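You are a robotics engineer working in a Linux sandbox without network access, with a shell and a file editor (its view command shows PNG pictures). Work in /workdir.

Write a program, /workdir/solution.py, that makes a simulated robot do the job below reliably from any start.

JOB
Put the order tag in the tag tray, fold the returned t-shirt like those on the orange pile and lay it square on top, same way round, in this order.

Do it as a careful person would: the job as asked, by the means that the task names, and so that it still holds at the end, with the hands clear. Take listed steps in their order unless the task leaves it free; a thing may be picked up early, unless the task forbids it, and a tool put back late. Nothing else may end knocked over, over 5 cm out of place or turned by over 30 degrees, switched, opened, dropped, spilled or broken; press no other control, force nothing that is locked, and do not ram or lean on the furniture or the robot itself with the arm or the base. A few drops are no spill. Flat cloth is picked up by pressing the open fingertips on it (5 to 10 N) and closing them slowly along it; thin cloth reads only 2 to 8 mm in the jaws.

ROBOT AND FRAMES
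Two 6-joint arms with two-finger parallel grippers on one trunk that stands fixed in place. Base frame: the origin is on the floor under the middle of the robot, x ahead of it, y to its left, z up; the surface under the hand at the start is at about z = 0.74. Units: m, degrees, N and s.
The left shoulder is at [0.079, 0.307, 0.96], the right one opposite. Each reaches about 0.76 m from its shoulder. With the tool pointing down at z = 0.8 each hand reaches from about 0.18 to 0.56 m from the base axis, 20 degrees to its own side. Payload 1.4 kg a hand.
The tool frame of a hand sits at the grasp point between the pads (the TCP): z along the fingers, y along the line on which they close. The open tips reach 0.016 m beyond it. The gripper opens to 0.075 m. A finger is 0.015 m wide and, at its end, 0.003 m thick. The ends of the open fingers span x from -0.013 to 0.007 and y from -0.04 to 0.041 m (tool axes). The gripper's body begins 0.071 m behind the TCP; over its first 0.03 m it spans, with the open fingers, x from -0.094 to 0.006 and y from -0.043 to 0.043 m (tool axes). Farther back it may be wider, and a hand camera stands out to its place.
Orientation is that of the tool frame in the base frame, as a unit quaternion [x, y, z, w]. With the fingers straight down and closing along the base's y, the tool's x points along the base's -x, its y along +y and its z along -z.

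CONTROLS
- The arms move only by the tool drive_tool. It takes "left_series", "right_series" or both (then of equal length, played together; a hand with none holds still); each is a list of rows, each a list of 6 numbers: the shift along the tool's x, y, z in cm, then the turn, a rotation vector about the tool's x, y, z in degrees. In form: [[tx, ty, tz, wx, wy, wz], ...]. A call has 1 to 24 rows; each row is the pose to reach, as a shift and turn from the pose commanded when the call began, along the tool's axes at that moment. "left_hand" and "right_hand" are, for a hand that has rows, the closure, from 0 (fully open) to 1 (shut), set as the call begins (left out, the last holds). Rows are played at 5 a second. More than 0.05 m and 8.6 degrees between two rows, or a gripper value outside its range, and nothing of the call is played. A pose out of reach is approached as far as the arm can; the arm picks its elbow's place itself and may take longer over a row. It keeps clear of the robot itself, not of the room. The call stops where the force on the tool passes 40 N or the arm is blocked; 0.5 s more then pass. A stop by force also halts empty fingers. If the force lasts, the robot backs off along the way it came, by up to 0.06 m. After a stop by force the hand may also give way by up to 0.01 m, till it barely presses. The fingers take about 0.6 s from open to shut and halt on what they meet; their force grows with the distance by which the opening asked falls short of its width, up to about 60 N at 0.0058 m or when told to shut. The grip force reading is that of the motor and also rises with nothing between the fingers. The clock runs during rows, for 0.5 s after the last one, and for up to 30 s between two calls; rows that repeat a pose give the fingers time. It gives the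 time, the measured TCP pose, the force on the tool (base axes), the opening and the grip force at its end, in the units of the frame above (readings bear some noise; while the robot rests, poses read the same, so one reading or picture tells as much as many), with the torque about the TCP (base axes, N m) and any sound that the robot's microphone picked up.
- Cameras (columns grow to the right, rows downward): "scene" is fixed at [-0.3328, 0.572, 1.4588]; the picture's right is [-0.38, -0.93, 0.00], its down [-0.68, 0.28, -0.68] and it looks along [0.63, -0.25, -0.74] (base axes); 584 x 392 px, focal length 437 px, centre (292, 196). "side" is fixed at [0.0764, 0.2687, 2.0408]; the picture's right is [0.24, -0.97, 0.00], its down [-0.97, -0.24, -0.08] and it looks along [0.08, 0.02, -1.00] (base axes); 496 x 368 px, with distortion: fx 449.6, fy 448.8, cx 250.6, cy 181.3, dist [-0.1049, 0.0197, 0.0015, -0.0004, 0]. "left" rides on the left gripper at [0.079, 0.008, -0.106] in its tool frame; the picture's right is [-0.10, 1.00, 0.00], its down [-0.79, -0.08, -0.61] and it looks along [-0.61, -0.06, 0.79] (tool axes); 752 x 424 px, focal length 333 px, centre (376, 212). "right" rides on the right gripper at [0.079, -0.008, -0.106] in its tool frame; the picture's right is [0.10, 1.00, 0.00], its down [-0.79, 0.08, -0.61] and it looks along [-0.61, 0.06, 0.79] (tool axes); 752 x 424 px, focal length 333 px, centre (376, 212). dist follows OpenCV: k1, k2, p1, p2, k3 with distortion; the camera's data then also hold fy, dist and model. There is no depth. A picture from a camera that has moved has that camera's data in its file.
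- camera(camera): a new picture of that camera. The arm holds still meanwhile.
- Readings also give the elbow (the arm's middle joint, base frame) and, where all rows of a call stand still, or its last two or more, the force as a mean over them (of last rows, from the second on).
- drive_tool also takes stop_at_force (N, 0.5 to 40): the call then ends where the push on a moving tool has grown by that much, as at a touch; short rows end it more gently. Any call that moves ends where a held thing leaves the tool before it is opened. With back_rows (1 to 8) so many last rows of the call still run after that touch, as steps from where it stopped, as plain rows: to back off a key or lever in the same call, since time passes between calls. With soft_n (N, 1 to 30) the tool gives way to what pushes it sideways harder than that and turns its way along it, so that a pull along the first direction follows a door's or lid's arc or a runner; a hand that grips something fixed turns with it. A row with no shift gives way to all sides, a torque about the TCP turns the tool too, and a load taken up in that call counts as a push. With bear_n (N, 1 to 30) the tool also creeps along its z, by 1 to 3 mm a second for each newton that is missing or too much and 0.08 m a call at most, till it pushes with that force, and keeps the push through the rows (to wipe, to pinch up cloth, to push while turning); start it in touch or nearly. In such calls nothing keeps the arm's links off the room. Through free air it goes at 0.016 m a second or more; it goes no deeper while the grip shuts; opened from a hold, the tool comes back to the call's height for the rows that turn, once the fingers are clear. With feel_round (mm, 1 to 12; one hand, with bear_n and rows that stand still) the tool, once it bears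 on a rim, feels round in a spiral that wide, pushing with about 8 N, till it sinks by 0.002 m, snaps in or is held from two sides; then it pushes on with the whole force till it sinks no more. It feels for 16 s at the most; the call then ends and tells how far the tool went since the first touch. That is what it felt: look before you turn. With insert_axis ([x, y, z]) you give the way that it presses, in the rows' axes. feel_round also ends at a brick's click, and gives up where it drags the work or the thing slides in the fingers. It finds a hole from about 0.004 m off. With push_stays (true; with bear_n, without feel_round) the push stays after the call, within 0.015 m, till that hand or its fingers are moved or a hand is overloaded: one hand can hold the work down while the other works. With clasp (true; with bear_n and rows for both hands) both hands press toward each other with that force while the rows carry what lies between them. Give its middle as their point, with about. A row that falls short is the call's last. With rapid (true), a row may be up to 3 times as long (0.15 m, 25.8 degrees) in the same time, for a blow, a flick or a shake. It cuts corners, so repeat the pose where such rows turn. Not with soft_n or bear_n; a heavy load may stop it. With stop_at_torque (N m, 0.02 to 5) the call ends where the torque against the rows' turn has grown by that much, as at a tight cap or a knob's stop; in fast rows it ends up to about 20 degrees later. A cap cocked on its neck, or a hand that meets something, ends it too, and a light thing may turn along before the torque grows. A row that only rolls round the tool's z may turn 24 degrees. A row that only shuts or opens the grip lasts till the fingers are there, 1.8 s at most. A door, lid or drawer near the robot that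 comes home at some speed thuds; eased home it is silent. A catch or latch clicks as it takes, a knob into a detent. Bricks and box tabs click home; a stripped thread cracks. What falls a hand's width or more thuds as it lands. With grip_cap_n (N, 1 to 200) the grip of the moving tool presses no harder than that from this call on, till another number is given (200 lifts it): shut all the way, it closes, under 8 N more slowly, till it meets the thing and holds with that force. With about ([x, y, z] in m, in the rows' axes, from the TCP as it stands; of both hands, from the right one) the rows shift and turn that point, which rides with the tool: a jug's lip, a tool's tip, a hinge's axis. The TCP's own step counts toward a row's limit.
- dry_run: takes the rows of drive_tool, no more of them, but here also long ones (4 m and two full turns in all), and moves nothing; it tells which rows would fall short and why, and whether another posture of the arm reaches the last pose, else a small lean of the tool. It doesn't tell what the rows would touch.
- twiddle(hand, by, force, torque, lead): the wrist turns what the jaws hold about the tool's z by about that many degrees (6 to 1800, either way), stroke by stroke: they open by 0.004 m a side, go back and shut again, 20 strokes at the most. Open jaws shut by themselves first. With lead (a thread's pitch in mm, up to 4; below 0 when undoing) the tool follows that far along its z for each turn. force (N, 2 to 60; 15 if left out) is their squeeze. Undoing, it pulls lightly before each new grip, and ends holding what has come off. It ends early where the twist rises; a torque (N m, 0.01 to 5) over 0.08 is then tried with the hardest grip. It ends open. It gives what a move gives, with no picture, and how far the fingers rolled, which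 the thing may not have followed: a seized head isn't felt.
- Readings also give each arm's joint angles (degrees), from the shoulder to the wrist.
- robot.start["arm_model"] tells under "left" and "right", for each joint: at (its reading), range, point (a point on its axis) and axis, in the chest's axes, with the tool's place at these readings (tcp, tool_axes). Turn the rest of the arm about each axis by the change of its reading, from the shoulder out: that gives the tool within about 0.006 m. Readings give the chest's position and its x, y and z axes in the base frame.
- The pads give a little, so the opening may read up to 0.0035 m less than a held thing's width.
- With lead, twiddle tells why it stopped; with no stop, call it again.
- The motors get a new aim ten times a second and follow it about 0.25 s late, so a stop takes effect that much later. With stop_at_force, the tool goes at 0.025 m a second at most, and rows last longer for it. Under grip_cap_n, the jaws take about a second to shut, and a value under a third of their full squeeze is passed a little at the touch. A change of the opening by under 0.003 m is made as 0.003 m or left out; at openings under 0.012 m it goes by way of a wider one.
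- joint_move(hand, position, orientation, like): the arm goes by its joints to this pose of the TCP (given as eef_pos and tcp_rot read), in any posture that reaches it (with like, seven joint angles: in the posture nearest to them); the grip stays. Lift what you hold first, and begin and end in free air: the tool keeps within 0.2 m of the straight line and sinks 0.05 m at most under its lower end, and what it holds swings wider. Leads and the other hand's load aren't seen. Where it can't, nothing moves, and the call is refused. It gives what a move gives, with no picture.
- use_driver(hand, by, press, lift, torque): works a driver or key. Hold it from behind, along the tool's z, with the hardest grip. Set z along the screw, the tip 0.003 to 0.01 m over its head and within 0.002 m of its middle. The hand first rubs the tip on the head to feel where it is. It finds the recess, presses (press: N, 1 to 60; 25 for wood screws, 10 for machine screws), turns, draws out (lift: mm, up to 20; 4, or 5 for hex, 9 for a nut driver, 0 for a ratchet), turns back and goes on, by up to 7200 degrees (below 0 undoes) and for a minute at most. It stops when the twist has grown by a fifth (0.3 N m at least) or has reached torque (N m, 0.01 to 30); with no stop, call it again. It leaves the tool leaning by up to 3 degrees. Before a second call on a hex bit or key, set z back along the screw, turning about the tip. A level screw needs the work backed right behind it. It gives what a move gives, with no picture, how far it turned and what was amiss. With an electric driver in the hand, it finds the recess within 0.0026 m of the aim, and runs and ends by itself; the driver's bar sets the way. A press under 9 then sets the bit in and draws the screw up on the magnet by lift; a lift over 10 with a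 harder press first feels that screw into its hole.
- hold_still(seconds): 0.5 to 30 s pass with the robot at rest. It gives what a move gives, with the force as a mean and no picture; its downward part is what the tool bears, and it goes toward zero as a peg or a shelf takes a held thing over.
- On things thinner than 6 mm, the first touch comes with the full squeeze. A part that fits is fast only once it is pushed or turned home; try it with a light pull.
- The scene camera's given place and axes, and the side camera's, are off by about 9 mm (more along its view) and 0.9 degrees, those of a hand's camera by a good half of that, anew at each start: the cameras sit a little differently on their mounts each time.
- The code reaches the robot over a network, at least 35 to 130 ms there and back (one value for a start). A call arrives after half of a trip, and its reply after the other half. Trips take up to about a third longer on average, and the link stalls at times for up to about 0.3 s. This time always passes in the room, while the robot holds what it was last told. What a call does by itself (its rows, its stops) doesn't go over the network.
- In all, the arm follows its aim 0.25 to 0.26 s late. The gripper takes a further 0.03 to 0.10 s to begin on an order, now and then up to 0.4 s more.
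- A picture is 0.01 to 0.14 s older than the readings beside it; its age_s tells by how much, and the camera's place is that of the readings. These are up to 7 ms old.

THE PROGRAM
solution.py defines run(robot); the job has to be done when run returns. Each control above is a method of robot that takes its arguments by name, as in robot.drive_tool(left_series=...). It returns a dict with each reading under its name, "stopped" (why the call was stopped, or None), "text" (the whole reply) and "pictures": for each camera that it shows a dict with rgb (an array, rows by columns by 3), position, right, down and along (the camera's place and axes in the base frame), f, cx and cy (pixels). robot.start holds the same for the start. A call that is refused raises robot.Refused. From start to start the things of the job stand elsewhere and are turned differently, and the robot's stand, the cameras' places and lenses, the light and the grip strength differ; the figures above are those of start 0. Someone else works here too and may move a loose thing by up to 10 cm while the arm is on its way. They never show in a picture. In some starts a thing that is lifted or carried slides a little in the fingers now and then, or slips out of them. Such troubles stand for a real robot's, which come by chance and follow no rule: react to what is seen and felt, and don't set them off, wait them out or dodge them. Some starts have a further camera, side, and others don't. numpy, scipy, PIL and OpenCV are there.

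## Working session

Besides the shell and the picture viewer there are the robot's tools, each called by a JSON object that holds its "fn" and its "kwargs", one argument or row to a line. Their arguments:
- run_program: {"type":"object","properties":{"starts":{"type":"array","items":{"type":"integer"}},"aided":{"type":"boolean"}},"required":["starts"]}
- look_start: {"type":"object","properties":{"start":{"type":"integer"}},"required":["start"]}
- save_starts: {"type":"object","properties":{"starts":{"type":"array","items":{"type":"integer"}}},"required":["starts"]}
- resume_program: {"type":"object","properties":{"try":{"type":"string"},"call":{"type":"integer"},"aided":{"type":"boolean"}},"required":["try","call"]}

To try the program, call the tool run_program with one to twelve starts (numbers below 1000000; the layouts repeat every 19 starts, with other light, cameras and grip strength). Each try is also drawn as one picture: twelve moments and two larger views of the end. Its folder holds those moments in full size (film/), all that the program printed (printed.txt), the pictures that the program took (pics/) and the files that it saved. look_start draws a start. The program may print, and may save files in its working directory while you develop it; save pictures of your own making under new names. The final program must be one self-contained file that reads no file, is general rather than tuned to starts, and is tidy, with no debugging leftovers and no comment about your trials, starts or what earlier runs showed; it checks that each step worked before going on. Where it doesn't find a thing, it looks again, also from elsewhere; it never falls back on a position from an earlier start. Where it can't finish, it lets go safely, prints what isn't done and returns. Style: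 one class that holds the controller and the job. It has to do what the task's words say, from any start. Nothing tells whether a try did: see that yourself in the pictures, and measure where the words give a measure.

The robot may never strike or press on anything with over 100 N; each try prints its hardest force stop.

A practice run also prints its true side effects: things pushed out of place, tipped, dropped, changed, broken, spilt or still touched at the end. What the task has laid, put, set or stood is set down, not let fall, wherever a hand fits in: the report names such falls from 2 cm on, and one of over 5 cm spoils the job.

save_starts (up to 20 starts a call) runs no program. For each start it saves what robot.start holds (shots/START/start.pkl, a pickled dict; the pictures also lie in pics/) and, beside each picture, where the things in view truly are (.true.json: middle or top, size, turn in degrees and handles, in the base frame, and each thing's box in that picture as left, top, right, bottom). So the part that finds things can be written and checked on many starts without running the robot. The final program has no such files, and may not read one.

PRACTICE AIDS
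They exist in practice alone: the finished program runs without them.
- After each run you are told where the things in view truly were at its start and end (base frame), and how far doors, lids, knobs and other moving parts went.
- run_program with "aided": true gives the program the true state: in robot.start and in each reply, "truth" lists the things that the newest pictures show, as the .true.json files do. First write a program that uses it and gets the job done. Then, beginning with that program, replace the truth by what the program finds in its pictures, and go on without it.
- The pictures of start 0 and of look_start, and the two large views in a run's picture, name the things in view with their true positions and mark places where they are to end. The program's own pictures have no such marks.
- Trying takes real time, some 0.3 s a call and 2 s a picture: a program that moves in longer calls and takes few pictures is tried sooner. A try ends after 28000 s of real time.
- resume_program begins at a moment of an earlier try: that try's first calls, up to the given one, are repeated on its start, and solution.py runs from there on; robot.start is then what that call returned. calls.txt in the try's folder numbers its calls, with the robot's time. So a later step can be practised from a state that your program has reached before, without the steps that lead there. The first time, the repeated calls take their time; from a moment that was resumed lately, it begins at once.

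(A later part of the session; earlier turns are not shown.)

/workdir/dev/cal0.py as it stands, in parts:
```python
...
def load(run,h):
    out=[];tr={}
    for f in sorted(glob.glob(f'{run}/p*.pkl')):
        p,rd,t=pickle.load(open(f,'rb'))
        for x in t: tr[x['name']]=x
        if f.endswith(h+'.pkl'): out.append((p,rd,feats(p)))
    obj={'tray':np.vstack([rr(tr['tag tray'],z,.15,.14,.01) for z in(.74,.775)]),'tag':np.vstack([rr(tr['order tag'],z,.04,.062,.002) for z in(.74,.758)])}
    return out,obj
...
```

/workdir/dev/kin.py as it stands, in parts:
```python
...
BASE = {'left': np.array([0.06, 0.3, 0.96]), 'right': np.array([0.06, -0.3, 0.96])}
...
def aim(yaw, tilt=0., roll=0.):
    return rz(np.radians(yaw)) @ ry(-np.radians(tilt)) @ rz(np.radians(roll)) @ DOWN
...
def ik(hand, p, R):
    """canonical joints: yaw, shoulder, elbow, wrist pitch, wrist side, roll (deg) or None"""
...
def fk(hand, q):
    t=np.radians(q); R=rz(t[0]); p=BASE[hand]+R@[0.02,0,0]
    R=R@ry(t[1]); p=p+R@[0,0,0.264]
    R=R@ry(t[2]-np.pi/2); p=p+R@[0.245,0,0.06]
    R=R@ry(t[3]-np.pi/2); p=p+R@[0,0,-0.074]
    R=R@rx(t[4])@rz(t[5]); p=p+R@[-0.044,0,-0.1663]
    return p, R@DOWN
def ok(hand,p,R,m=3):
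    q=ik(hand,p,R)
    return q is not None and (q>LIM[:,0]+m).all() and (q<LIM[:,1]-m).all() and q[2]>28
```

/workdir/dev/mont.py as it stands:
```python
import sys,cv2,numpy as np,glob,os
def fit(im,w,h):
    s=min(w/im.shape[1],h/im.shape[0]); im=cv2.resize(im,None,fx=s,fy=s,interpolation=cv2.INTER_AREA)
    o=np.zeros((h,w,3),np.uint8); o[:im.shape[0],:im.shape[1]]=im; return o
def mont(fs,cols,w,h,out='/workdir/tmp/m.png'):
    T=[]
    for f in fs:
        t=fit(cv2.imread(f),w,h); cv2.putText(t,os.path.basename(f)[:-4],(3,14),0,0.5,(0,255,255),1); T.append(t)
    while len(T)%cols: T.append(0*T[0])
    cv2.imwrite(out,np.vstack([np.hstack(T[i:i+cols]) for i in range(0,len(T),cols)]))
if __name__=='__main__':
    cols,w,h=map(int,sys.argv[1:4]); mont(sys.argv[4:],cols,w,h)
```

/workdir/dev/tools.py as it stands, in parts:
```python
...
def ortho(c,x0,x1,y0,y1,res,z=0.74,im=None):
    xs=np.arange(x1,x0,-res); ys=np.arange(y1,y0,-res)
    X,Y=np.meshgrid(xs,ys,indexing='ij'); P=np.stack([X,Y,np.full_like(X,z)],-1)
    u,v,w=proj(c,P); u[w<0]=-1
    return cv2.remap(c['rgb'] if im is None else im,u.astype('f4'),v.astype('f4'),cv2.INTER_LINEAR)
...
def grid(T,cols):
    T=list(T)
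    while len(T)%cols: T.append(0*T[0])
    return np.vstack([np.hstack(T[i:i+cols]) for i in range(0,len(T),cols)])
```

View /workdir/tmp/m.png

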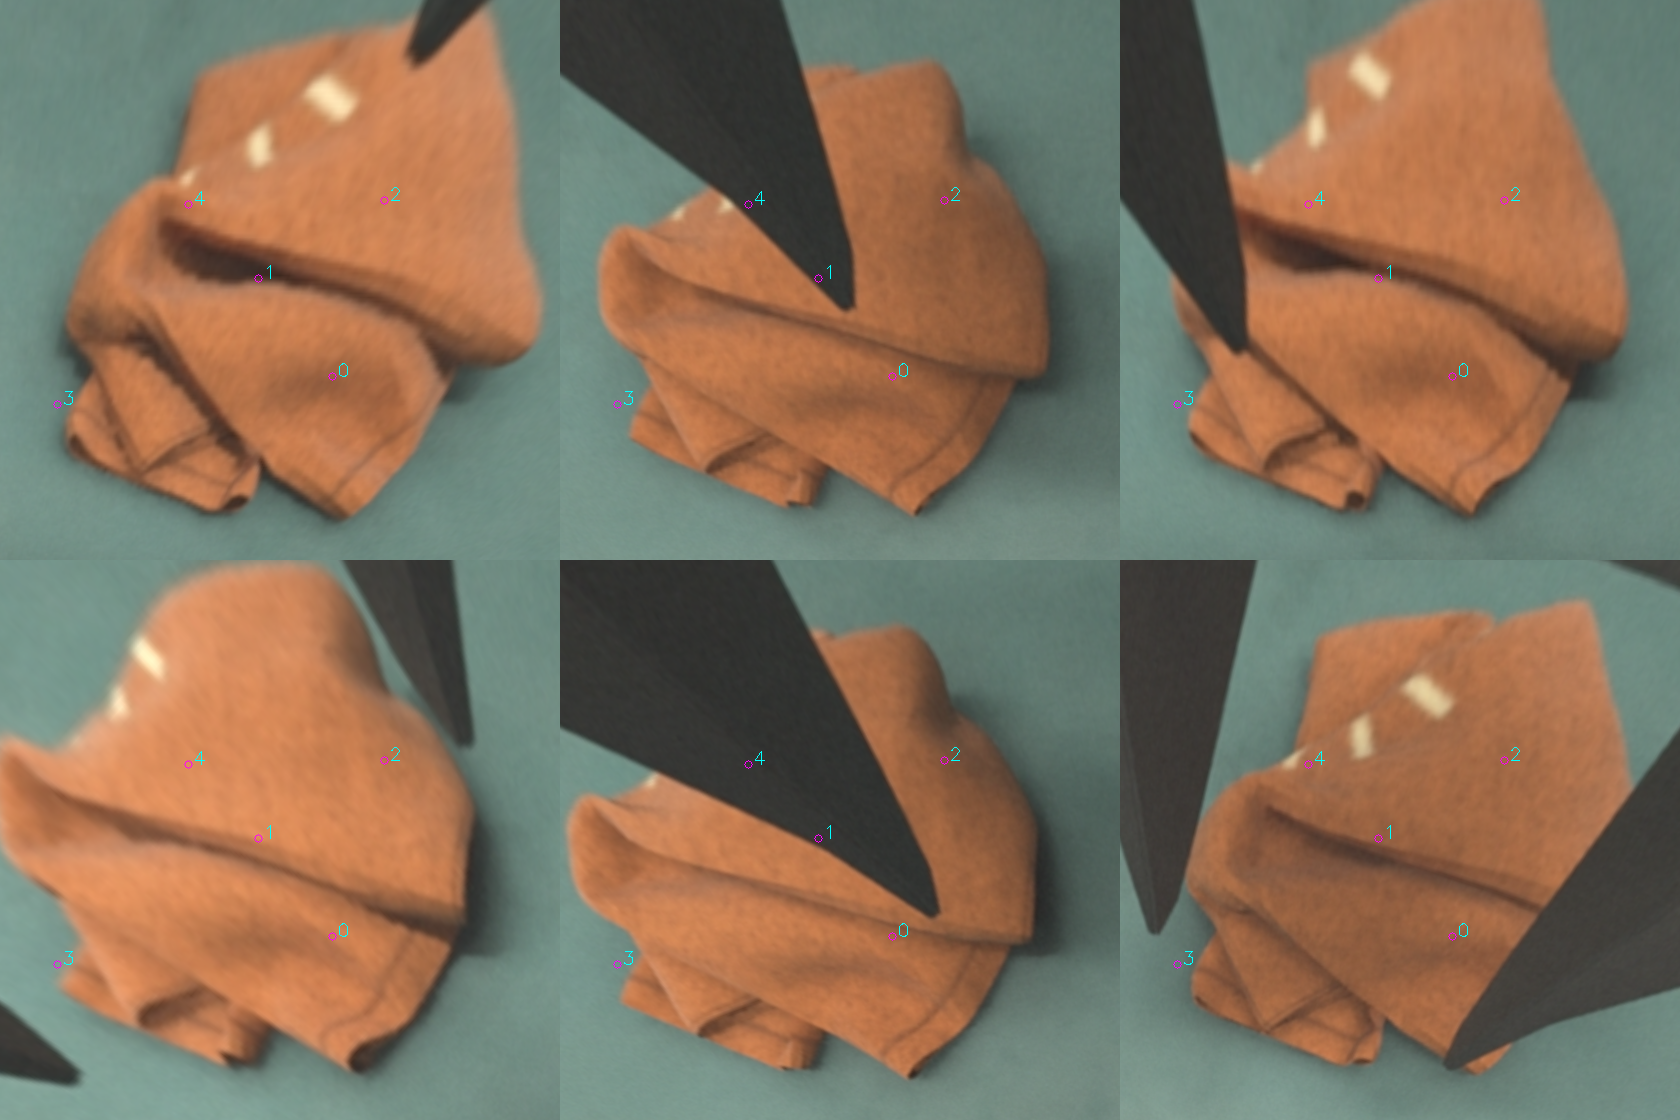

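```bash
cd /workdir; cat > dev/base.py <<'E'
import pickle, time, cv2
class Bot:
    def __init__(s, robot, off=None, cam=None):
        s.r=robot; s.last=robot.start; s.n=0; s.log=[]; s.f=open('trace.txt','w')
        s.off=off or {h:np.zeros(6) for h in BASE}; s.mount=cam or {h:np.zeros(6) for h in BASE}
        s.cmd={h:s.read(h) for h in BASE}; s.truth=robot.start.get('truth')
    def say(s,*a): print(*a,file=s.f,flush=True)
    def read(s,h): return np.array(s.last[h+'_eef_pos']), Rot.from_quat(s.last[h+'_tcp_rot']).as_matrix()
    def conv(s,h,P,sign):
        q=ik(h,*P)
        if q is None: s.say('unreachable',h,P[0]); return P
        return fk(h,q+sign*np.array(s.off[h]))
    def pose(s,h): return s.conv(h,s.read(h),1)
    def goal(s,h): return s.conv(h,s.cmd[h],1)
    def call(s,name,**k):
        r=getattr(s.r,name)(**k)
        if 'left_eef_pos' in r: s.last=r
        s.n+=1
        s.log.append((name,k,{a:b for a,b in r.items() if a!='pictures'},dict(s.cmd)))
        if r.get('stopped'): s.say('   STOP',r['stopped'])
        return r
    def rep(s,h,tag=''):
        p,R=s.read(h); c=s.cmd[h]
        s.say(f"[{s.n}] t={s.last['time_s']:.1f} {tag} {h} p={np.round(s.pose(h)[0],3)} err={np.round((p-c[0])*1000)} rot={np.round(Rot.from_matrix(R@c[1].T).as_rotvec(degrees=True))} F={s.last[h+'_wrist_force']} w={s.last[h+'_grip_width']} g={s.last[h+'_finger_force']}")
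    def path(s,h,way,v=0.2,w=40):
        p,R=s.goal(h); out=[]
        for p1,R1 in way:
            p1=p if p1 is None else np.array(p1,float); R1=R if R1 is None else R1
            rv=Rot.from_matrix(R.T@R1).as_rotvec()
            n=int(np.ceil(max(np.linalg.norm(p1-p)/(v/5),np.degrees(np.linalg.norm(rv))/(w/5),1e-6)))
            out+=[(p+(p1-p)*i/n,R@Rot.from_rotvec(rv*i/n).as_matrix()) for i in range(1,n+1)]
            p,R=p1,R1
        return out
    def play(s,paths,grip={},**k):
        n=max(map(len,paths.values()))
        paths={h:[s.conv(h,x,-1) for x in P+[P[-1]]*(n-len(P))] for h,P in paths.items()}
        for i in range(0,n,24):
            a=dict(k)
            for h,P in paths.items():
                p,R=s.cmd[h]
                a[h+'_series']=[[*(R.T@(q-p)*100).tolist(),*Rot.from_matrix(R.T@Q).as_rotvec(degrees=True).tolist()] for q,Q in P[i:i+24]]
                if h in grip: a[h+'_hand']=grip[h]
                s.cmd[h]=P[i:i+24][-1]
            r=s.call('drive_tool',**a)
            if r['stopped']:
                for h in paths: s.cmd[h]=s.read(h)
                break
        if 'bear_n' not in k:
            for h in paths:
                if np.linalg.norm(s.read(h)[0]-s.cmd[h][0])>0.006 and not k.get('rapid'): s.rep(h,'resync'); s.cmd[h]=s.read(h)
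        return r
    def go(s,h,*way,v=0.22,w=40,grip=None,**k):
        return s.play({h:s.path(h,way,v,w)},{} if grip is None else {h:grip},**k)
    def both(s,L,R,v=0.22,**k):
        P={'left':[],'right':[]}; cur={h:s.goal(h) for h in P}
        for a,b in zip(L,R):
            nx={h:(cur[h][0] if x[0] is None else np.array(x[0],float),cur[h][1] if x[1] is None else x[1]) for h,x in(('left',a),('right',b))}
            rv={h:Rot.from_matrix(cur[h][1].T@nx[h][1]).as_rotvec() for h in P}
            n=int(np.ceil(max(max(np.linalg.norm(nx[h][0]-cur[h][0])/(v/5),np.degrees(np.linalg.norm(rv[h]))/(8*max(1,v/.24)),1e-6) for h in P)))
            for h in P: P[h]+=[(cur[h][0]+(nx[h][0]-cur[h][0])*i/n,cur[h][1]@Rot.from_rotvec(rv[h]*i/n).as_matrix()) for i in range(1,n+1)]
            cur=nx
        return s.play(P,**k)
    def still(s,h,n,grip=None,**k):
        return s.play({h:[s.goal(h)]*n},{} if grip is None else {h:grip},**k)
    def pinch(s,h,xy,R,grip=0.4,z=0.74,force=6,over=0.06):
        tip=np.array([*xy,z])-0.014*R[:,2]
        s.go(h,(tip+[0,0,over],R),grip=grip)
        s.go(h,(tip-0.01*R[:,2],R),v=0.12)
        s.still(h,6,bear_n=force); s.rep(h,'bear')
        s.still(h,1,grip=1,bear_n=force,grip_cap_n=60); s.rep(h,'shut')
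        p,R=s.read(h); s.cmd[h]=(p+0.004*R[:,2],s.cmd[h][1])
    def pic(s,c,tag=''):
        r=s.call('camera',camera=c); p=dict(r['pictures'][c]); s.truth=r.get('truth')
        if c in BASE:
            p0,R0=s.read(c); p1,R1=s.pose(c); m=np.array(s.mount[c]); dR=R1@Rot.from_rotvec(m[:3],degrees=True).as_matrix()@R0.T
            p['position']=p1+R1@(R0.T@(p['position']-p0)+m[3:]/1000)
            for k in('right','down','along'): p[k]=dR@p[k]
        pickle.dump((p,{a:b for a,b in s.last.items() if a!='pictures'},r.get('truth')),open(f'p{s.n:03d}_{c}{tag}.pkl','wb'))
        return p
    def shirt(s,c='scene'):
        s.pic(c)
        for t in s.truth or []:
            if t['name'].startswith('returned'):
                s.say(f'[{s.n}] shirt',{k:t[k] for k in('own_corners','neck','top_z','lies_open')}); return t
    def save(s):
        pickle.dump(s.log,open('log.pkl','wb'))
OFF16={'right':[-0.47,0.83,0.75,1.17,-1.49,-0.19],'left':[0.06,0.26,-0.43,-0.31,0.37,-0.98]}
CAM16={'right':[0.2,-0.1,0,0.4,1.2,-6.1],'left':[0.26,-0.45,0.28,4,-2.5,-3.6]}
E
cat > dev/e3.py <<'E'
def run(robot):
    b=Bot(robot,OFF16,CAM16)
    b.go('left',([0.28,0.35,1.05],aim(-20,15)))
    b.pinch('right',(0.443,-0.03),aim(35,10)); b.pic('right')
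    b.go('right',([0.44,-0.06,0.95],None),([0.45,-0.1,1.15],aim(25,60)),([0.42,-0.1,1.42],aim(25,105)))
    b.go('left',([0.3,0.25,1.0],aim(-70,45)))
    b.shirt('left')
    p,R=b.goal('right')
    b.play({'right':[(p+[0,0,dz],R) for dz in(-.1,0,-.1,0,-.1,0,0)]},rapid=True)
    b.shirt('left'); b.shirt('right'); b.rep('right')
    b.save()
E
cat dev/kin.py dev/base.py dev/e3.py > solution.py
```

```text
(no output)
```

{"fn": "run_program", "kwargs": {
  "starts": [16],
  "aided": true
}}

```text
start 16: the program ran to its end; ended at 16 s after 12 calls; force stops 0; side effects: rn tee is still touched; picture: runs/004_start16/film.png
truly, at the start (base frame, m): order tag middle [0.368, 0.208, 0.749], turned 31.0 degrees; tray top [0.52, 0.24, 0.744], turned -90.0 degrees; returned t-shirt middle [0.528, -0.106, 0.762], its own corners (two of the hem, then the upper outer ends) [[0.482, -0.136, 0.743], [0.531, -0.099, 0.742], [0.57, -0.162, 0.741], [0.468, 0.001, 0.742]], the middle of its top edge [0.568, -0.064, 0.742], 22% lying open; tag tray middle [0.52, 0.24, 0.757], turned -90.0 degrees; folded orange t-shirt middle [0.461, -0.491, 0.792], turned -69.0 degrees; folded orange t-shirt middle [0.467, -0.498, 0.771], turned -68.0 degrees; folded orange t-shirt middle [0.47, -0.488, 0.75], turned -71.0 degrees
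truly, at the end (base frame, m): order tag middle [0.368, 0.208, 0.749], turned 31.0 degrees; tray top [0.52, 0.24, 0.744], turned -90.0 degrees; returned t-shirt middle [0.441, -0.085, 1.244], its own corners (two of the hem, then the upper outer ends) [[0.399, -0.072, 1.26], [0.452, -0.058, 1.099], [0.488, -0.128, 1.039], [0.4, -0.12, 1.267]], the middle of its top edge [0.409, -0.057, 1.164], 11% lying open; tag tray middle [0.52, 0.24, 0.757], turned -90.0 degrees
```

```bash
cd /workdir; cat > dev/last.sh <<'E'
#!/bin/bash
# usage: last.sh cols w h [glob]
d=$(ls -dt /workdir/runs/*/ | head -1); echo $d; cat $d/trace.txt; tail -1 $d/calls.txt
python3 /workdir/dev/mont.py $1 $2 $3 $(ls $d/pics/${4:-*}.png | grep -v /000_)
E
chmod +x dev/last.sh; dev/last.sh 2 752 424
```

```text
/workdir/runs/004_start16/
[4] t=6.5 bear right p=[ 0.441 -0.031  0.754] err=[  1.   2. -10.] rot=[-0.  0. -0.] F=[-3.4, -1.9, 6.5] w=0.0451 g=0.2
[5] t=7.5 shut right p=[ 0.445 -0.033  0.753] err=[  5.  -0. -10.] rot=[-1. -1. -0.] F=[-1.6, -2.5, 7.0] w=0.002 g=55.2
[7] t=11.9 resync right p=[ 0.418 -0.095  1.415] err=[-1.  5. -5.] rot=[-0.  1.  0.] F=[-0.4, -0.9, -2.1] w=0.002 g=54.5
[9] shirt {'own_corners': [[0.402, -0.082, 1.258], [0.445, -0.051, 1.105], [0.518, -0.105, 1.046], [0.427, -0.134, 1.266]], 'neck': [0.4, -0.063, 1.166], 'top_z': 1.436, 'lies_open': 0.12}
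[11] shirt {'own_corners': [[0.398, -0.072, 1.261], [0.453, -0.056, 1.099], [0.49, -0.127, 1.039], [0.398, -0.122, 1.267]], 'neck': [0.406, -0.058, 1.165], 'top_z': 1.437, 'lies_open': 0.11}
[12] shirt {'own_corners': [[0.398, -0.072, 1.26], [0.453, -0.058, 1.099], [0.488, -0.127, 1.039], [0.399, -0.121, 1.267]], 'neck': [0.409, -0.058, 1.164], 'top_z': 1.437, 'lies_open': 0.11}
[12] t=16.1  right p=[ 0.417 -0.093  1.416] err=[-2.  2.  1.] rot=[ 0. -1.  0.] F=[-0.5, 0.6, -2.7] w=0.002 g=54.6
12 16.2 s camera
```

View /workdir/tmp/m.png

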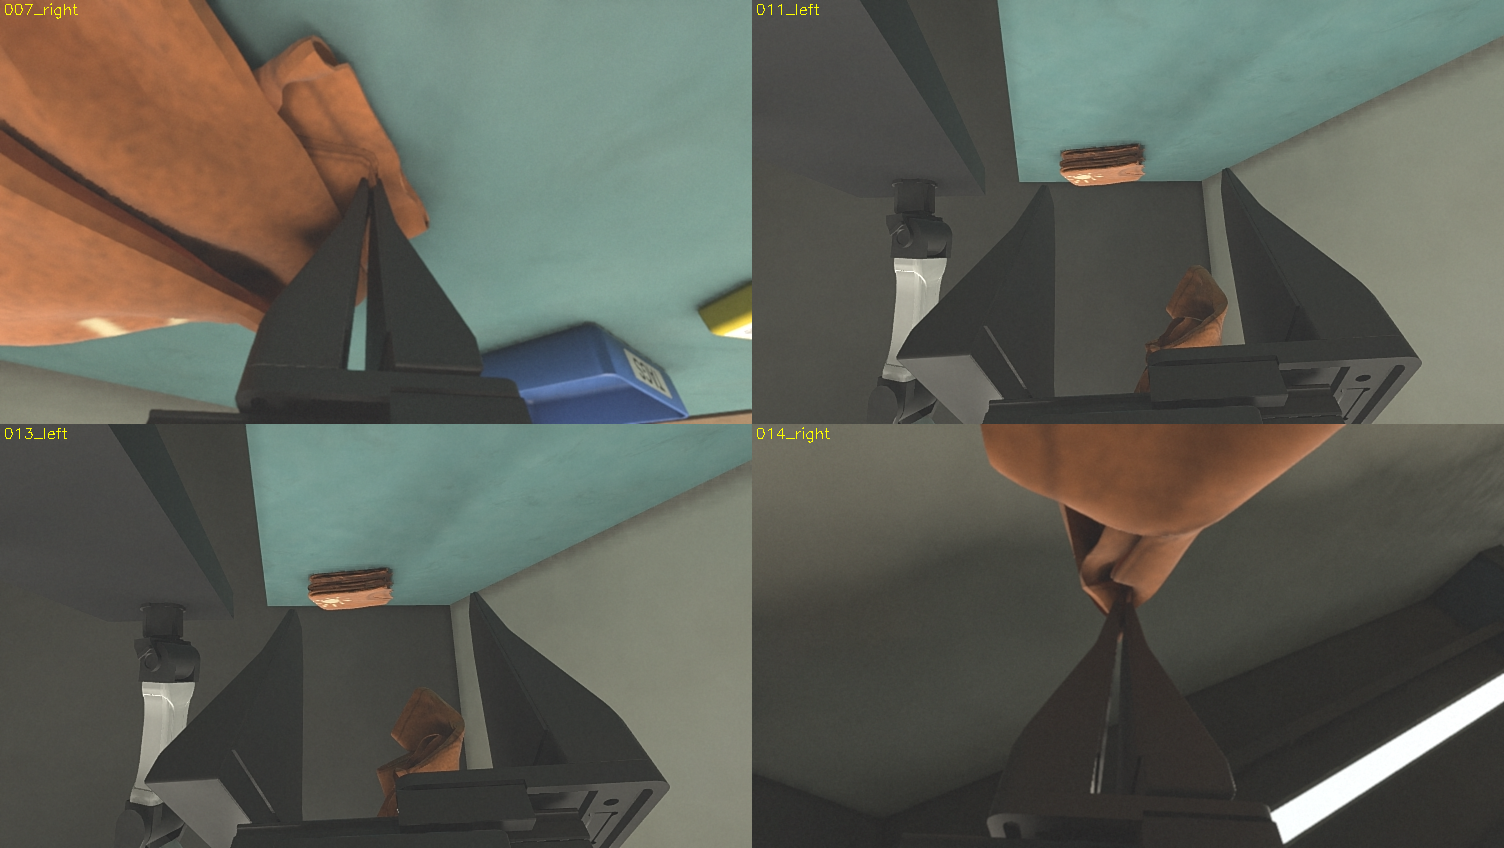

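```bash
cd /workdir; cat > dev/e3.py <<'E'
def run(robot):
    b=Bot(robot,OFF16,CAM16)
    t=b.shirt('left'); c=np.array(t['own_corners'][2])+[-0.005,0,0.025]
    R=aim(-48,75)
    b.go('left',(c-0.1*R[:,2],R)); b.pic('left')
    b.go('left',(c+0.005*R[:,2],R),v=0.1); b.pic('left')
    b.still('left',1,grip=1,grip_cap_n=60); b.rep('left'); b.pic('left')
    b.both([([0.45,0.0,1.25],aim(-40,85)),([0.42,0.08,1.42],aim(-30,105))],[([0.42,-0.2,1.3],aim(10,90)),([0.42,-0.17,1.2],aim(10,80))])
    b.still('right',3,grip=0)
    b.go('right',([0.3,-0.32,1.05],aim(60,65)))
    b.shirt('right')
    p,R=b.goal('left')
    b.play({'left':[(p+[0,0,dz],R) for dz in(-.1,0,-.1,0,-.1,0,0)]},rapid=True)
    b.shirt('right'); b.rep('left'); b.pic('scene')
    b.save()
E
cat dev/kin.py dev/base.py dev/e3.py > solution.py
```

```text
(no output)
```

{"fn": "resume_program", "kwargs": {
  "try": "runs/004_start16",
  "call": 12,
  "aided": true
}}

```text
start 16: the program ran to its end; ended at 31 s after 14 calls; force stops 0; side effects: rn tee is still touched; picture: runs/005_start16/film.png
truly, at the start (base frame, m): order tag middle [0.368, 0.208, 0.749], turned 31.0 degrees; tray top [0.52, 0.24, 0.744], turned -90.0 degrees; returned t-shirt middle [0.528, -0.106, 0.762], its own corners (two of the hem, then the upper outer ends) [[0.482, -0.136, 0.743], [0.531, -0.099, 0.742], [0.57, -0.162, 0.741], [0.468, 0.001, 0.742]], the middle of its top edge [0.568, -0.064, 0.742], 22% lying open; tag tray middle [0.52, 0.24, 0.757], turned -90.0 degrees; folded orange t-shirt middle [0.461, -0.491, 0.792], turned -69.0 degrees; folded orange t-shirt middle [0.467, -0.498, 0.771], turned -68.0 degrees; folded orange t-shirt middle [0.47, -0.488, 0.75], turned -71.0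 degrees
truly, at the end (base frame, m): order tag middle [0.368, 0.208, 0.749], turned 31.0 degrees; tray top [0.52, 0.24, 0.744], turned -90.0 degrees; returned t-shirt middle [0.392, 0.081, 1.379], its own corners (two of the hem, then the upper outer ends) [[0.35, 0.076, 1.238], [0.414, 0.094, 1.428], [0.384, 0.128, 1.326], [0.323, 0.077, 1.295]], the middle of its top edge [0.337, 0.142, 1.491], 16% lying open; folded orange t-shirt middle [0.461, -0.491, 0.792], turned -69.0 degrees; folded orange t-shirt middle [0.467, -0.498, 0.771], turned -68.0 degrees; folded orange t-shirt middle [0.47, -0.488, 0.75], turned -71.0 degrees
```

```bash
cd /workdir; dev/last.sh 3 600 338
```

```text
/workdir/runs/005_start16/
[1] shirt {'own_corners': [[0.399, -0.071, 1.26], [0.452, -0.059, 1.099], [0.487, -0.129, 1.039], [0.401, -0.12, 1.266]], 'neck': [0.408, -0.055, 1.164], 'top_z': 1.437, 'lies_open': 0.11}
[6] t=22.3  left p=[ 0.482 -0.135  1.064] err=[-3. -3.  2.] rot=[-0. -1. -0.] F=[0.3, -0.2, 1.3] w=0.0206 g=52.1
[8] t=25.2 resync left p=[0.42  0.066 1.373] err=[ -1. -14. -47.] rot=[ 7.  7. -4.] F=[0.5, -6.8, -12.7] w=0.0196 g=47.0
[8] t=25.2 resync right p=[ 0.42  -0.146  1.248] err=[-3. 23. 48.] rot=[ 7. -8.  7.] F=[-3.1, 8.5, 8.6] w=0.0024 g=55.2
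[9] t=26.9 resync right p=[ 0.42  -0.172  1.207] err=[  3. -25. -41.] rot=[-6.  8. -7.] F=[0.7, -0.3, 1.0] w=0.075 g=0.1
[10] t=29.1 resync right p=[ 0.303 -0.319  1.055] err=[3. 2. 6.] rot=[-1.  0. -2.] F=[-0.3, 1.3, -0.9] w=0.075 g=0.0
[11] shirt {'own_corners': [[0.357, 0.09, 1.239], [0.416, 0.093, 1.428], [0.382, 0.129, 1.326], [0.343, 0.073, 1.295]], 'neck': [0.34, 0.14, 1.491], 'top_z': 1.508, 'lies_open': 0.16}
[13] shirt {'own_corners': [[0.358, 0.077, 1.237], [0.414, 0.094, 1.428], [0.382, 0.126, 1.326], [0.324, 0.076, 1.294]], 'neck': [0.337, 0.142, 1.491], 'top_z': 1.508, 'lies_open': 0.16}
[13] t=31.1  left p=[0.415 0.08  1.418] err=[-4. 13. 45.] rot=[-7. -7.  3.] F=[0.0, 0.4, -2.8] w=0.0194 g=45.9
26 31.2 s camera
```

View /workdir/tmp/m.png

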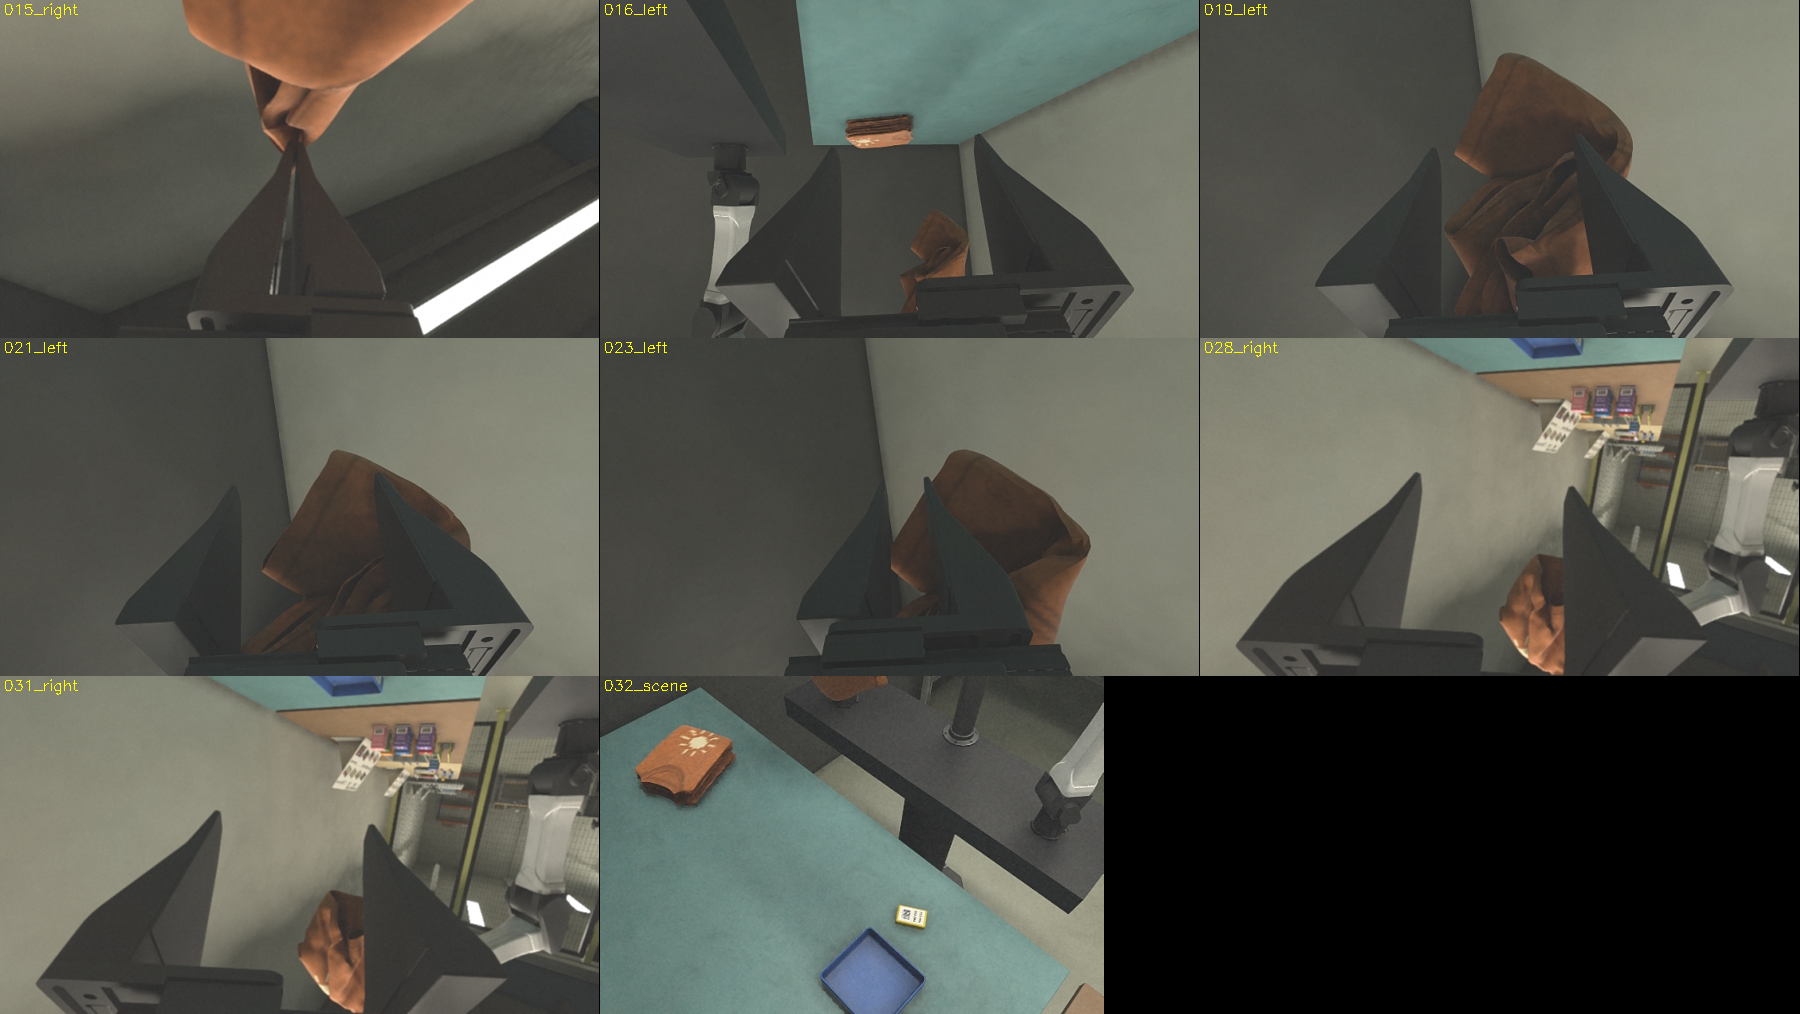

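```bash
cd /workdir; cat >> dev/base.py <<'E'
def az(h,p): return np.degrees(np.arctan2(p[1]-BASE[h][1],p[0]-BASE[h][0]))
def easy(h,p,roll=0,least=0,dyaw=0):
    for t in np.arange(least,125,1.):
        R=aim(az(h,p)+dyaw,t,roll)
        if ok(h,p,R,5): return np.array(p,float),R
    raise Exception(f'no reach {h} {p}')
def line(h,pts,roll=0,least=0,step=0.05):
    out=[]
    for a,c in zip(pts,pts[1:]):
        a=np.array(a,float);c=np.array(c,float); n=int(np.ceil(np.linalg.norm(c-a)/step))
        out+=[easy(h,a+(c-a)*i/n,roll,least) for i in range(1,n+1)]
    return out
def shake(b,h,n=3,a=0.1):
    p,R=b.goal(h); b.play({h:[(p+[0,0,dz],R) for dz in [-a,0]*n+[0]]},rapid=True)
def look(b,h='right',p=(0.3,-0.15,1.04),yaw=5,tilt=10):
    b.go(h,(p,aim(yaw,tilt))); t=b.shirt(h); b.pic('side'); return t
E
cat > dev/e3.py <<'E'
def run(robot):
    b=Bot(robot,OFF16,CAM16); h='right'
    b.go('left',([0.25,0.45,1.05],aim(20,15)))
    b.go(h,*line(h,[b.goal(h)[0],(0.56,-0.1,1.16),(0.27,-0.15,0.79)]))
    b.still(h,2,grip=0); b.go(h,(b.goal(h)[0]+[0,0,0.1],None))
    t=look(b)
    b.save()
E
cat dev/kin.py dev/base.py dev/e3.py > solution.py
```

```text
(no output)
```

{"fn": "resume_program", "kwargs": {
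  "try": "runs/004_start16",
  "call": 12,
  "aided": true
}}

```text
start 16: the program ran to its end; ended at 31 s after 8 calls; force stops 0; side effects: none; picture: runs/006_start16/film.png
truly, at the start (base frame, m): order tag middle [0.368, 0.208, 0.749], turned 31.0 degrees; tray top [0.52, 0.24, 0.744], turned -90.0 degrees; returned t-shirt middle [0.528, -0.106, 0.762], its own corners (two of the hem, then the upper outer ends) [[0.482, -0.136, 0.743], [0.531, -0.099, 0.742], [0.57, -0.162, 0.741], [0.468, 0.001, 0.742]], the middle of its top edge [0.568, -0.064, 0.742], 22% lying open; tag tray middle [0.52, 0.24, 0.757], turned -90.0 degrees; folded orange t-shirt middle [0.461, -0.491, 0.792], turned -69.0 degrees; folded orange t-shirt middle [0.467, -0.498, 0.771], turned -68.0 degrees; folded orange t-shirt middle [0.47, -0.488, 0.75], turned -71.0 degrees
truly, at the end (base frame, m): order tag middle [0.368, 0.208, 0.749], turned 31.0 degrees; tray top [0.52, 0.24, 0.744], turned -90.0 degrees; returned t-shirt middle [0.444, -0.115, 0.762], its own corners (two of the hem, then the upper outer ends) [[0.388, -0.145, 0.741], [0.527, -0.083, 0.742], [0.649, -0.124, 0.742], [0.369, -0.182, 0.741]], the middle of its top edge [0.475, -0.112, 0.742], 28% lying open
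```

```bash
cd /workdir; dev/last.sh 2 752 424 "0[1-9][6-9]*"
```

```text
/workdir/runs/006_start16/
[3] t=26.9 resync right p=[ 0.275 -0.151  0.794] err=[ 5. -2.  4.] rot=[ 0. -0. -1.] F=[1.0, -0.3, 1.1] w=0.002 g=55.6
[7] shirt {'own_corners': [[0.388, -0.145, 0.741], [0.527, -0.083, 0.742], [0.649, -0.124, 0.742], [0.369, -0.182, 0.741]], 'neck': [0.475, -0.112, 0.742], 'top_z': 0.804, 'lies_open': 0.28}
20 30.9 s camera
```

View /workdir/tmp/m.png

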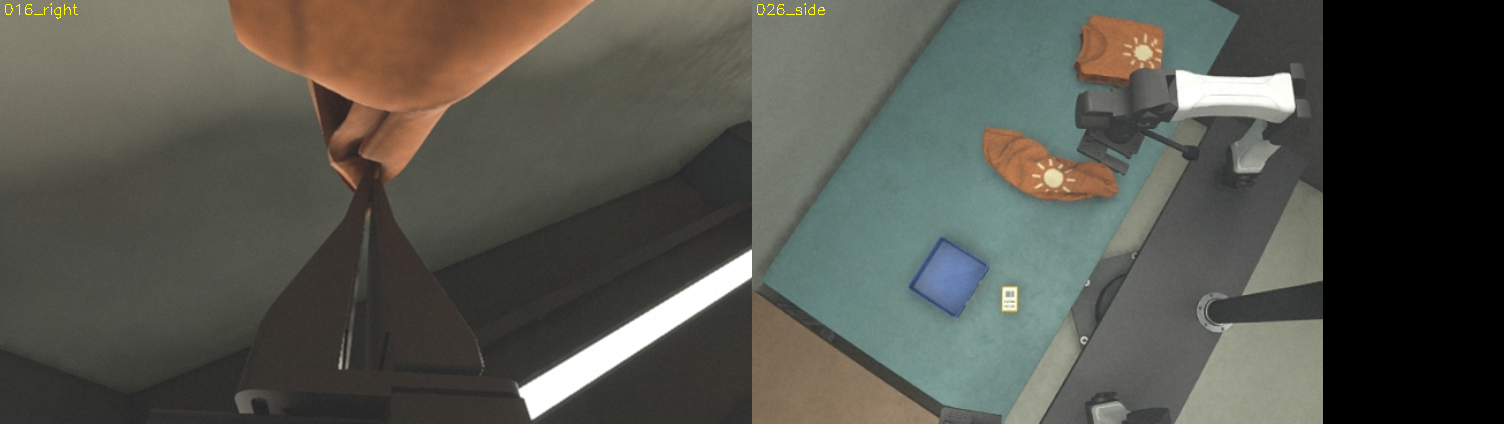

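```bash
cd /workdir; cat >> dev/base.py <<'E'
def view(b,out,c,tr=None):
    pass
def lift(b,h,top=(0.42,-0.12,1.42)):
    p=b.goal(h)[0]
    b.go(h,*line(h,[p,p+[0,0,0.05]],least=tilt_of(b.goal(h)[1])),*line(h,[p+[0,0,0.05],(top[0]+.05,top[1],1.0),top],least=tilt_of(b.goal(h)[1])))
def tilt_of(R): return np.degrees(np.arccos(-R[2,2]))
E
cat > dev/e3.py <<'E'
def run(robot):
    b=Bot(robot,OFF16,CAM16); h='right'
    t=b.shirt('side'); k=2
    for it in range(2):
        c=np.array(t['own_corners'][k]); u=np.array(t['centre'])-c; u[2]=0; u/=np.linalg.norm(u); g=c+0.02*u
        b.pinch(h,g[:2],easy(h,[*g[:2],0.81])[1]); b.pic(h)
        lift(b,h); shake(b,h)
        b.go('left',([0.25,0.3,1.05],aim(-60,65)))
        t=b.shirt('left'); b.rep(h); z=np.array(t['own_corners'])[:,2]; k=int(z.argmin()); L=b.pose(h)[0][2]-z.min()
        b.go('left',([0.25,0.45,1.05],aim(20,15)))
        b.go(h,*line(h,[b.goal(h)[0],(0.52,0.0,0.76+L),(0.5,-0.02,0.70+L),(0.28,-0.27,0.79)]))
        b.still(h,2,grip=0); b.go(h,(b.goal(h)[0]+[0,0,0.1],None))
        t=look(b)
    b.save()
E
cat dev/kin.py dev/base.py dev/e3.py > solution.py
cat > dev/top.py <<'E'
"""top.py run [cams] : ortho views of all pictures of a run"""
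from tools import *
import os
d=sys.argv[1] if len(sys.argv)>1 and sys.argv[1]!='-' else max(glob.glob('/workdir/runs/*/'),key=os.path.getmtime)
cams=(sys.argv[2] if len(sys.argv)>2 else 'side').split(',')
res=float(sys.argv[3]) if len(sys.argv)>3 else 0.0018
box=eval(sys.argv[4]) if len(sys.argv)>4 else (0.15,0.85,-0.5,0.25)
T=[]
for f in sorted(glob.glob(d+'/p[0-9]*.pkl')):
    if not any(f.endswith(c+'.pkl') for c in cams): continue
    p,rd,tr=pickle.load(open(f,'rb'))
    o=ortho(p,*box,res,z=0.745)[:,:,::-1].copy()
    for t in tr or []:
        if t['name'].startswith('ret'):
            for k,c in enumerate(t['own_corners']+[t['neck']]):
                u,v=int((box[3]-c[1])/res),int((box[1]-c[0])/res); cv2.circle(o,(u,v),3,(255,0,255),1); cv2.putText(o,str(k),(u+4,v),0,.4,(255,255,0))
    cv2.putText(o,os.path.basename(f)[:-4],(3,14),0,0.5,(0,255,255),1); T.append(o)
cv2.imwrite('/workdir/tmp/t.png',grid(T,min(len(T),max(1,1900//T[0].shape[1]))))
E
```

```text
(no output)
```

{"fn": "resume_program", "kwargs": {
  "try": "runs/006_start16",
  "call": 20,
  "aided": true
}}

```text
start 16: the program ran to its end; ended at 107 s after 37 calls; force stops 0; side effects: none; picture: runs/007_start16/film.png
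truly, at the start (base frame, m): order tag middle [0.368, 0.208, 0.749], turned 31.0 degrees; tray top [0.52, 0.24, 0.744], turned -90.0 degrees; returned t-shirt middle [0.528, -0.106, 0.762], its own corners (two of the hem, then the upper outer ends) [[0.482, -0.136, 0.743], [0.531, -0.099, 0.742], [0.57, -0.162, 0.741], [0.468, 0.001, 0.742]], the middle of its top edge [0.568, -0.064, 0.742], 22% lying open; tag tray middle [0.52, 0.24, 0.757], turned -90.0 degrees; folded orange t-shirt middle [0.461, -0.491, 0.792], turned -69.0 degrees; folded orange t-shirt middle [0.467, -0.498, 0.771], turned -68.0 degrees; folded orange t-shirt middle [0.47, -0.488, 0.75], turned -71.0 degrees
truly, at the end (base frame, m): order tag middle [0.368, 0.208, 0.749], turned 31.0 degrees; tray top [0.52, 0.24, 0.744], turned -90.0 degrees; returned t-shirt middle [0.412, -0.096, 0.758], its own corners (two of the hem, then the upper outer ends) [[0.318, -0.255, 0.771], [0.327, -0.196, 0.741], [0.466, -0.011, 0.741], [0.496, -0.023, 0.786]], the middle of its top edge [0.544, 0.029, 0.755], 33% lying open
```

```bash
cd /workdir; dev/last.sh 3 600 338 "0[2-9]*[tf]"; python3 dev/top.py
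```

```text
/workdir/runs/007_start16/
[1] shirt {'own_corners': [[0.388, -0.145, 0.741], [0.527, -0.083, 0.742], [0.649, -0.124, 0.742], [0.369, -0.182, 0.741]], 'neck': [0.475, -0.112, 0.742], 'top_z': 0.804, 'lies_open': 0.28}
[4] t=36.4 bear right p=[ 0.628 -0.128  0.751] err=[  9.  -2. -10.] rot=[ 0. -0. -1.] F=[-3.7, -1.6, 1.9] w=0.0451 g=0.0
[5] t=42.0 shut right p=[ 0.633 -0.126  0.749] err=[ 15.   0. -12.] rot=[ 0. -1. -1.] F=[-2.4, -2.4, 8.4] w=0.0037 g=17.7
[8] t=48.4 resync right p=[ 0.413 -0.119  1.412] err=[-6.  1. -8.] rot=[-0.  1. -0.] F=[-1.0, -1.1, -3.1] w=0.0036 g=18.5
[10] t=53.6 resync left p=[0.251 0.337 1.047] err=[ 1. 36. -4.] rot=[ 5. 13. 19.] F=[0.4, 0.5, 1.5] w=0.075 g=0.1
[11] shirt {'own_corners': [[0.391, -0.14, 0.914], [0.369, -0.15, 1.07], [0.425, -0.11, 1.416], [0.468, -0.088, 0.951]], 'neck': [0.486, -0.161, 1.195], 'top_z': 1.427, 'lies_open': 0.12}
[11] t=53.6  right p=[ 0.411 -0.122  1.41 ] err=[-2. -4. -2.] rot=[ 0. -0. -0.] F=[-0.6, 0.4, -3.0] w=0.0036 g=17.2
[14] t=64.2 resync right p=[ 0.289 -0.268  0.791] err=[9. 2. 1.] rot=[ 0. -1.  0.] F=[-0.7, 0.0, 1.8] w=0.0036 g=17.7
[18] shirt {'own_corners': [[0.533, -0.017, 0.742], [0.454, -0.113, 0.744], [0.282, -0.282, 0.754], [0.512, 0.05, 0.746]], 'neck': [0.434, -0.142, 0.769], 'top_z': 0.802, 'lies_open': 0.29}
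[20] t=71.1 resync right p=[ 0.519 -0.026  0.817] err=[6. 2. 3.] rot=[ 1. -1. -1.] F=[-3.8, -2.2, -0.3] w=0.0451 g=0.1
[21] t=72.3 resync right p=[ 0.504 -0.034  0.762] err=[-7. -4. -1.] rot=[-1.  1.  0.] F=[-0.6, -0.5, 0.0] w=0.0451 g=0.1
[22] t=74.0 bear right p=[ 0.506 -0.032  0.754] err=[ 2.  2. -9.] rot=[-0. -0.  0.] F=[-4.7, -3.0, 6.8] w=0.0451 g=0.1
[23] t=79.6 shut right p=[ 0.506 -0.03   0.753] err=[ 1.  5. -9.] rot=[1. 0. 0.] F=[0.0, -0.3, 7.0] w=0.0066 g=7.6
[26] t=86.8 resync right p=[ 0.42  -0.126  1.413] err=[ 1. -6. -7.] rot=[-0.  1.  0.] F=[0.9, 0.5, 1.6] w=0.0036 g=54.9
[28] t=92.0 resync left p=[0.251 0.341 1.05 ] err=[ 1. 40. -0.] rot=[ 5. 14. 20.] F=[-1.2, -0.1, 0.8] w=0.075 g=0.1
[29] shirt {'own_corners': [[0.435, -0.111, 1.432], [0.38, -0.073, 1.242], [0.388, -0.109, 0.983], [0.484, -0.133, 1.083]], 'neck': [0.47, -0.117, 0.984], 'top_z': 1.44, 'lies_open': 0.12}
[29] t=92.0  right p=[ 0.425 -0.126  1.418] err=[5. 0. 6.] rot=[ 0. -1.  0.] F=[-0.4, 0.5, 0.3] w=0.0036 g=55.2
[32] t=102.7 resync right p=[ 0.293 -0.264  0.793] err=[12.  7.  4.] rot=[ 0. -1.  1.] F=[0.4, 0.2, 0.1] w=0.0034 g=54.8
[36] shirt {'own_corners': [[0.318, -0.255, 0.771], [0.327, -0.196, 0.741], [0.466, -0.011, 0.741], [0.496, -0.023, 0.786]], 'neck': [0.544, 0.029, 0.755], 'top_z': 0.792, 'lies_open': 0.33}
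57 107.3 s camera
```

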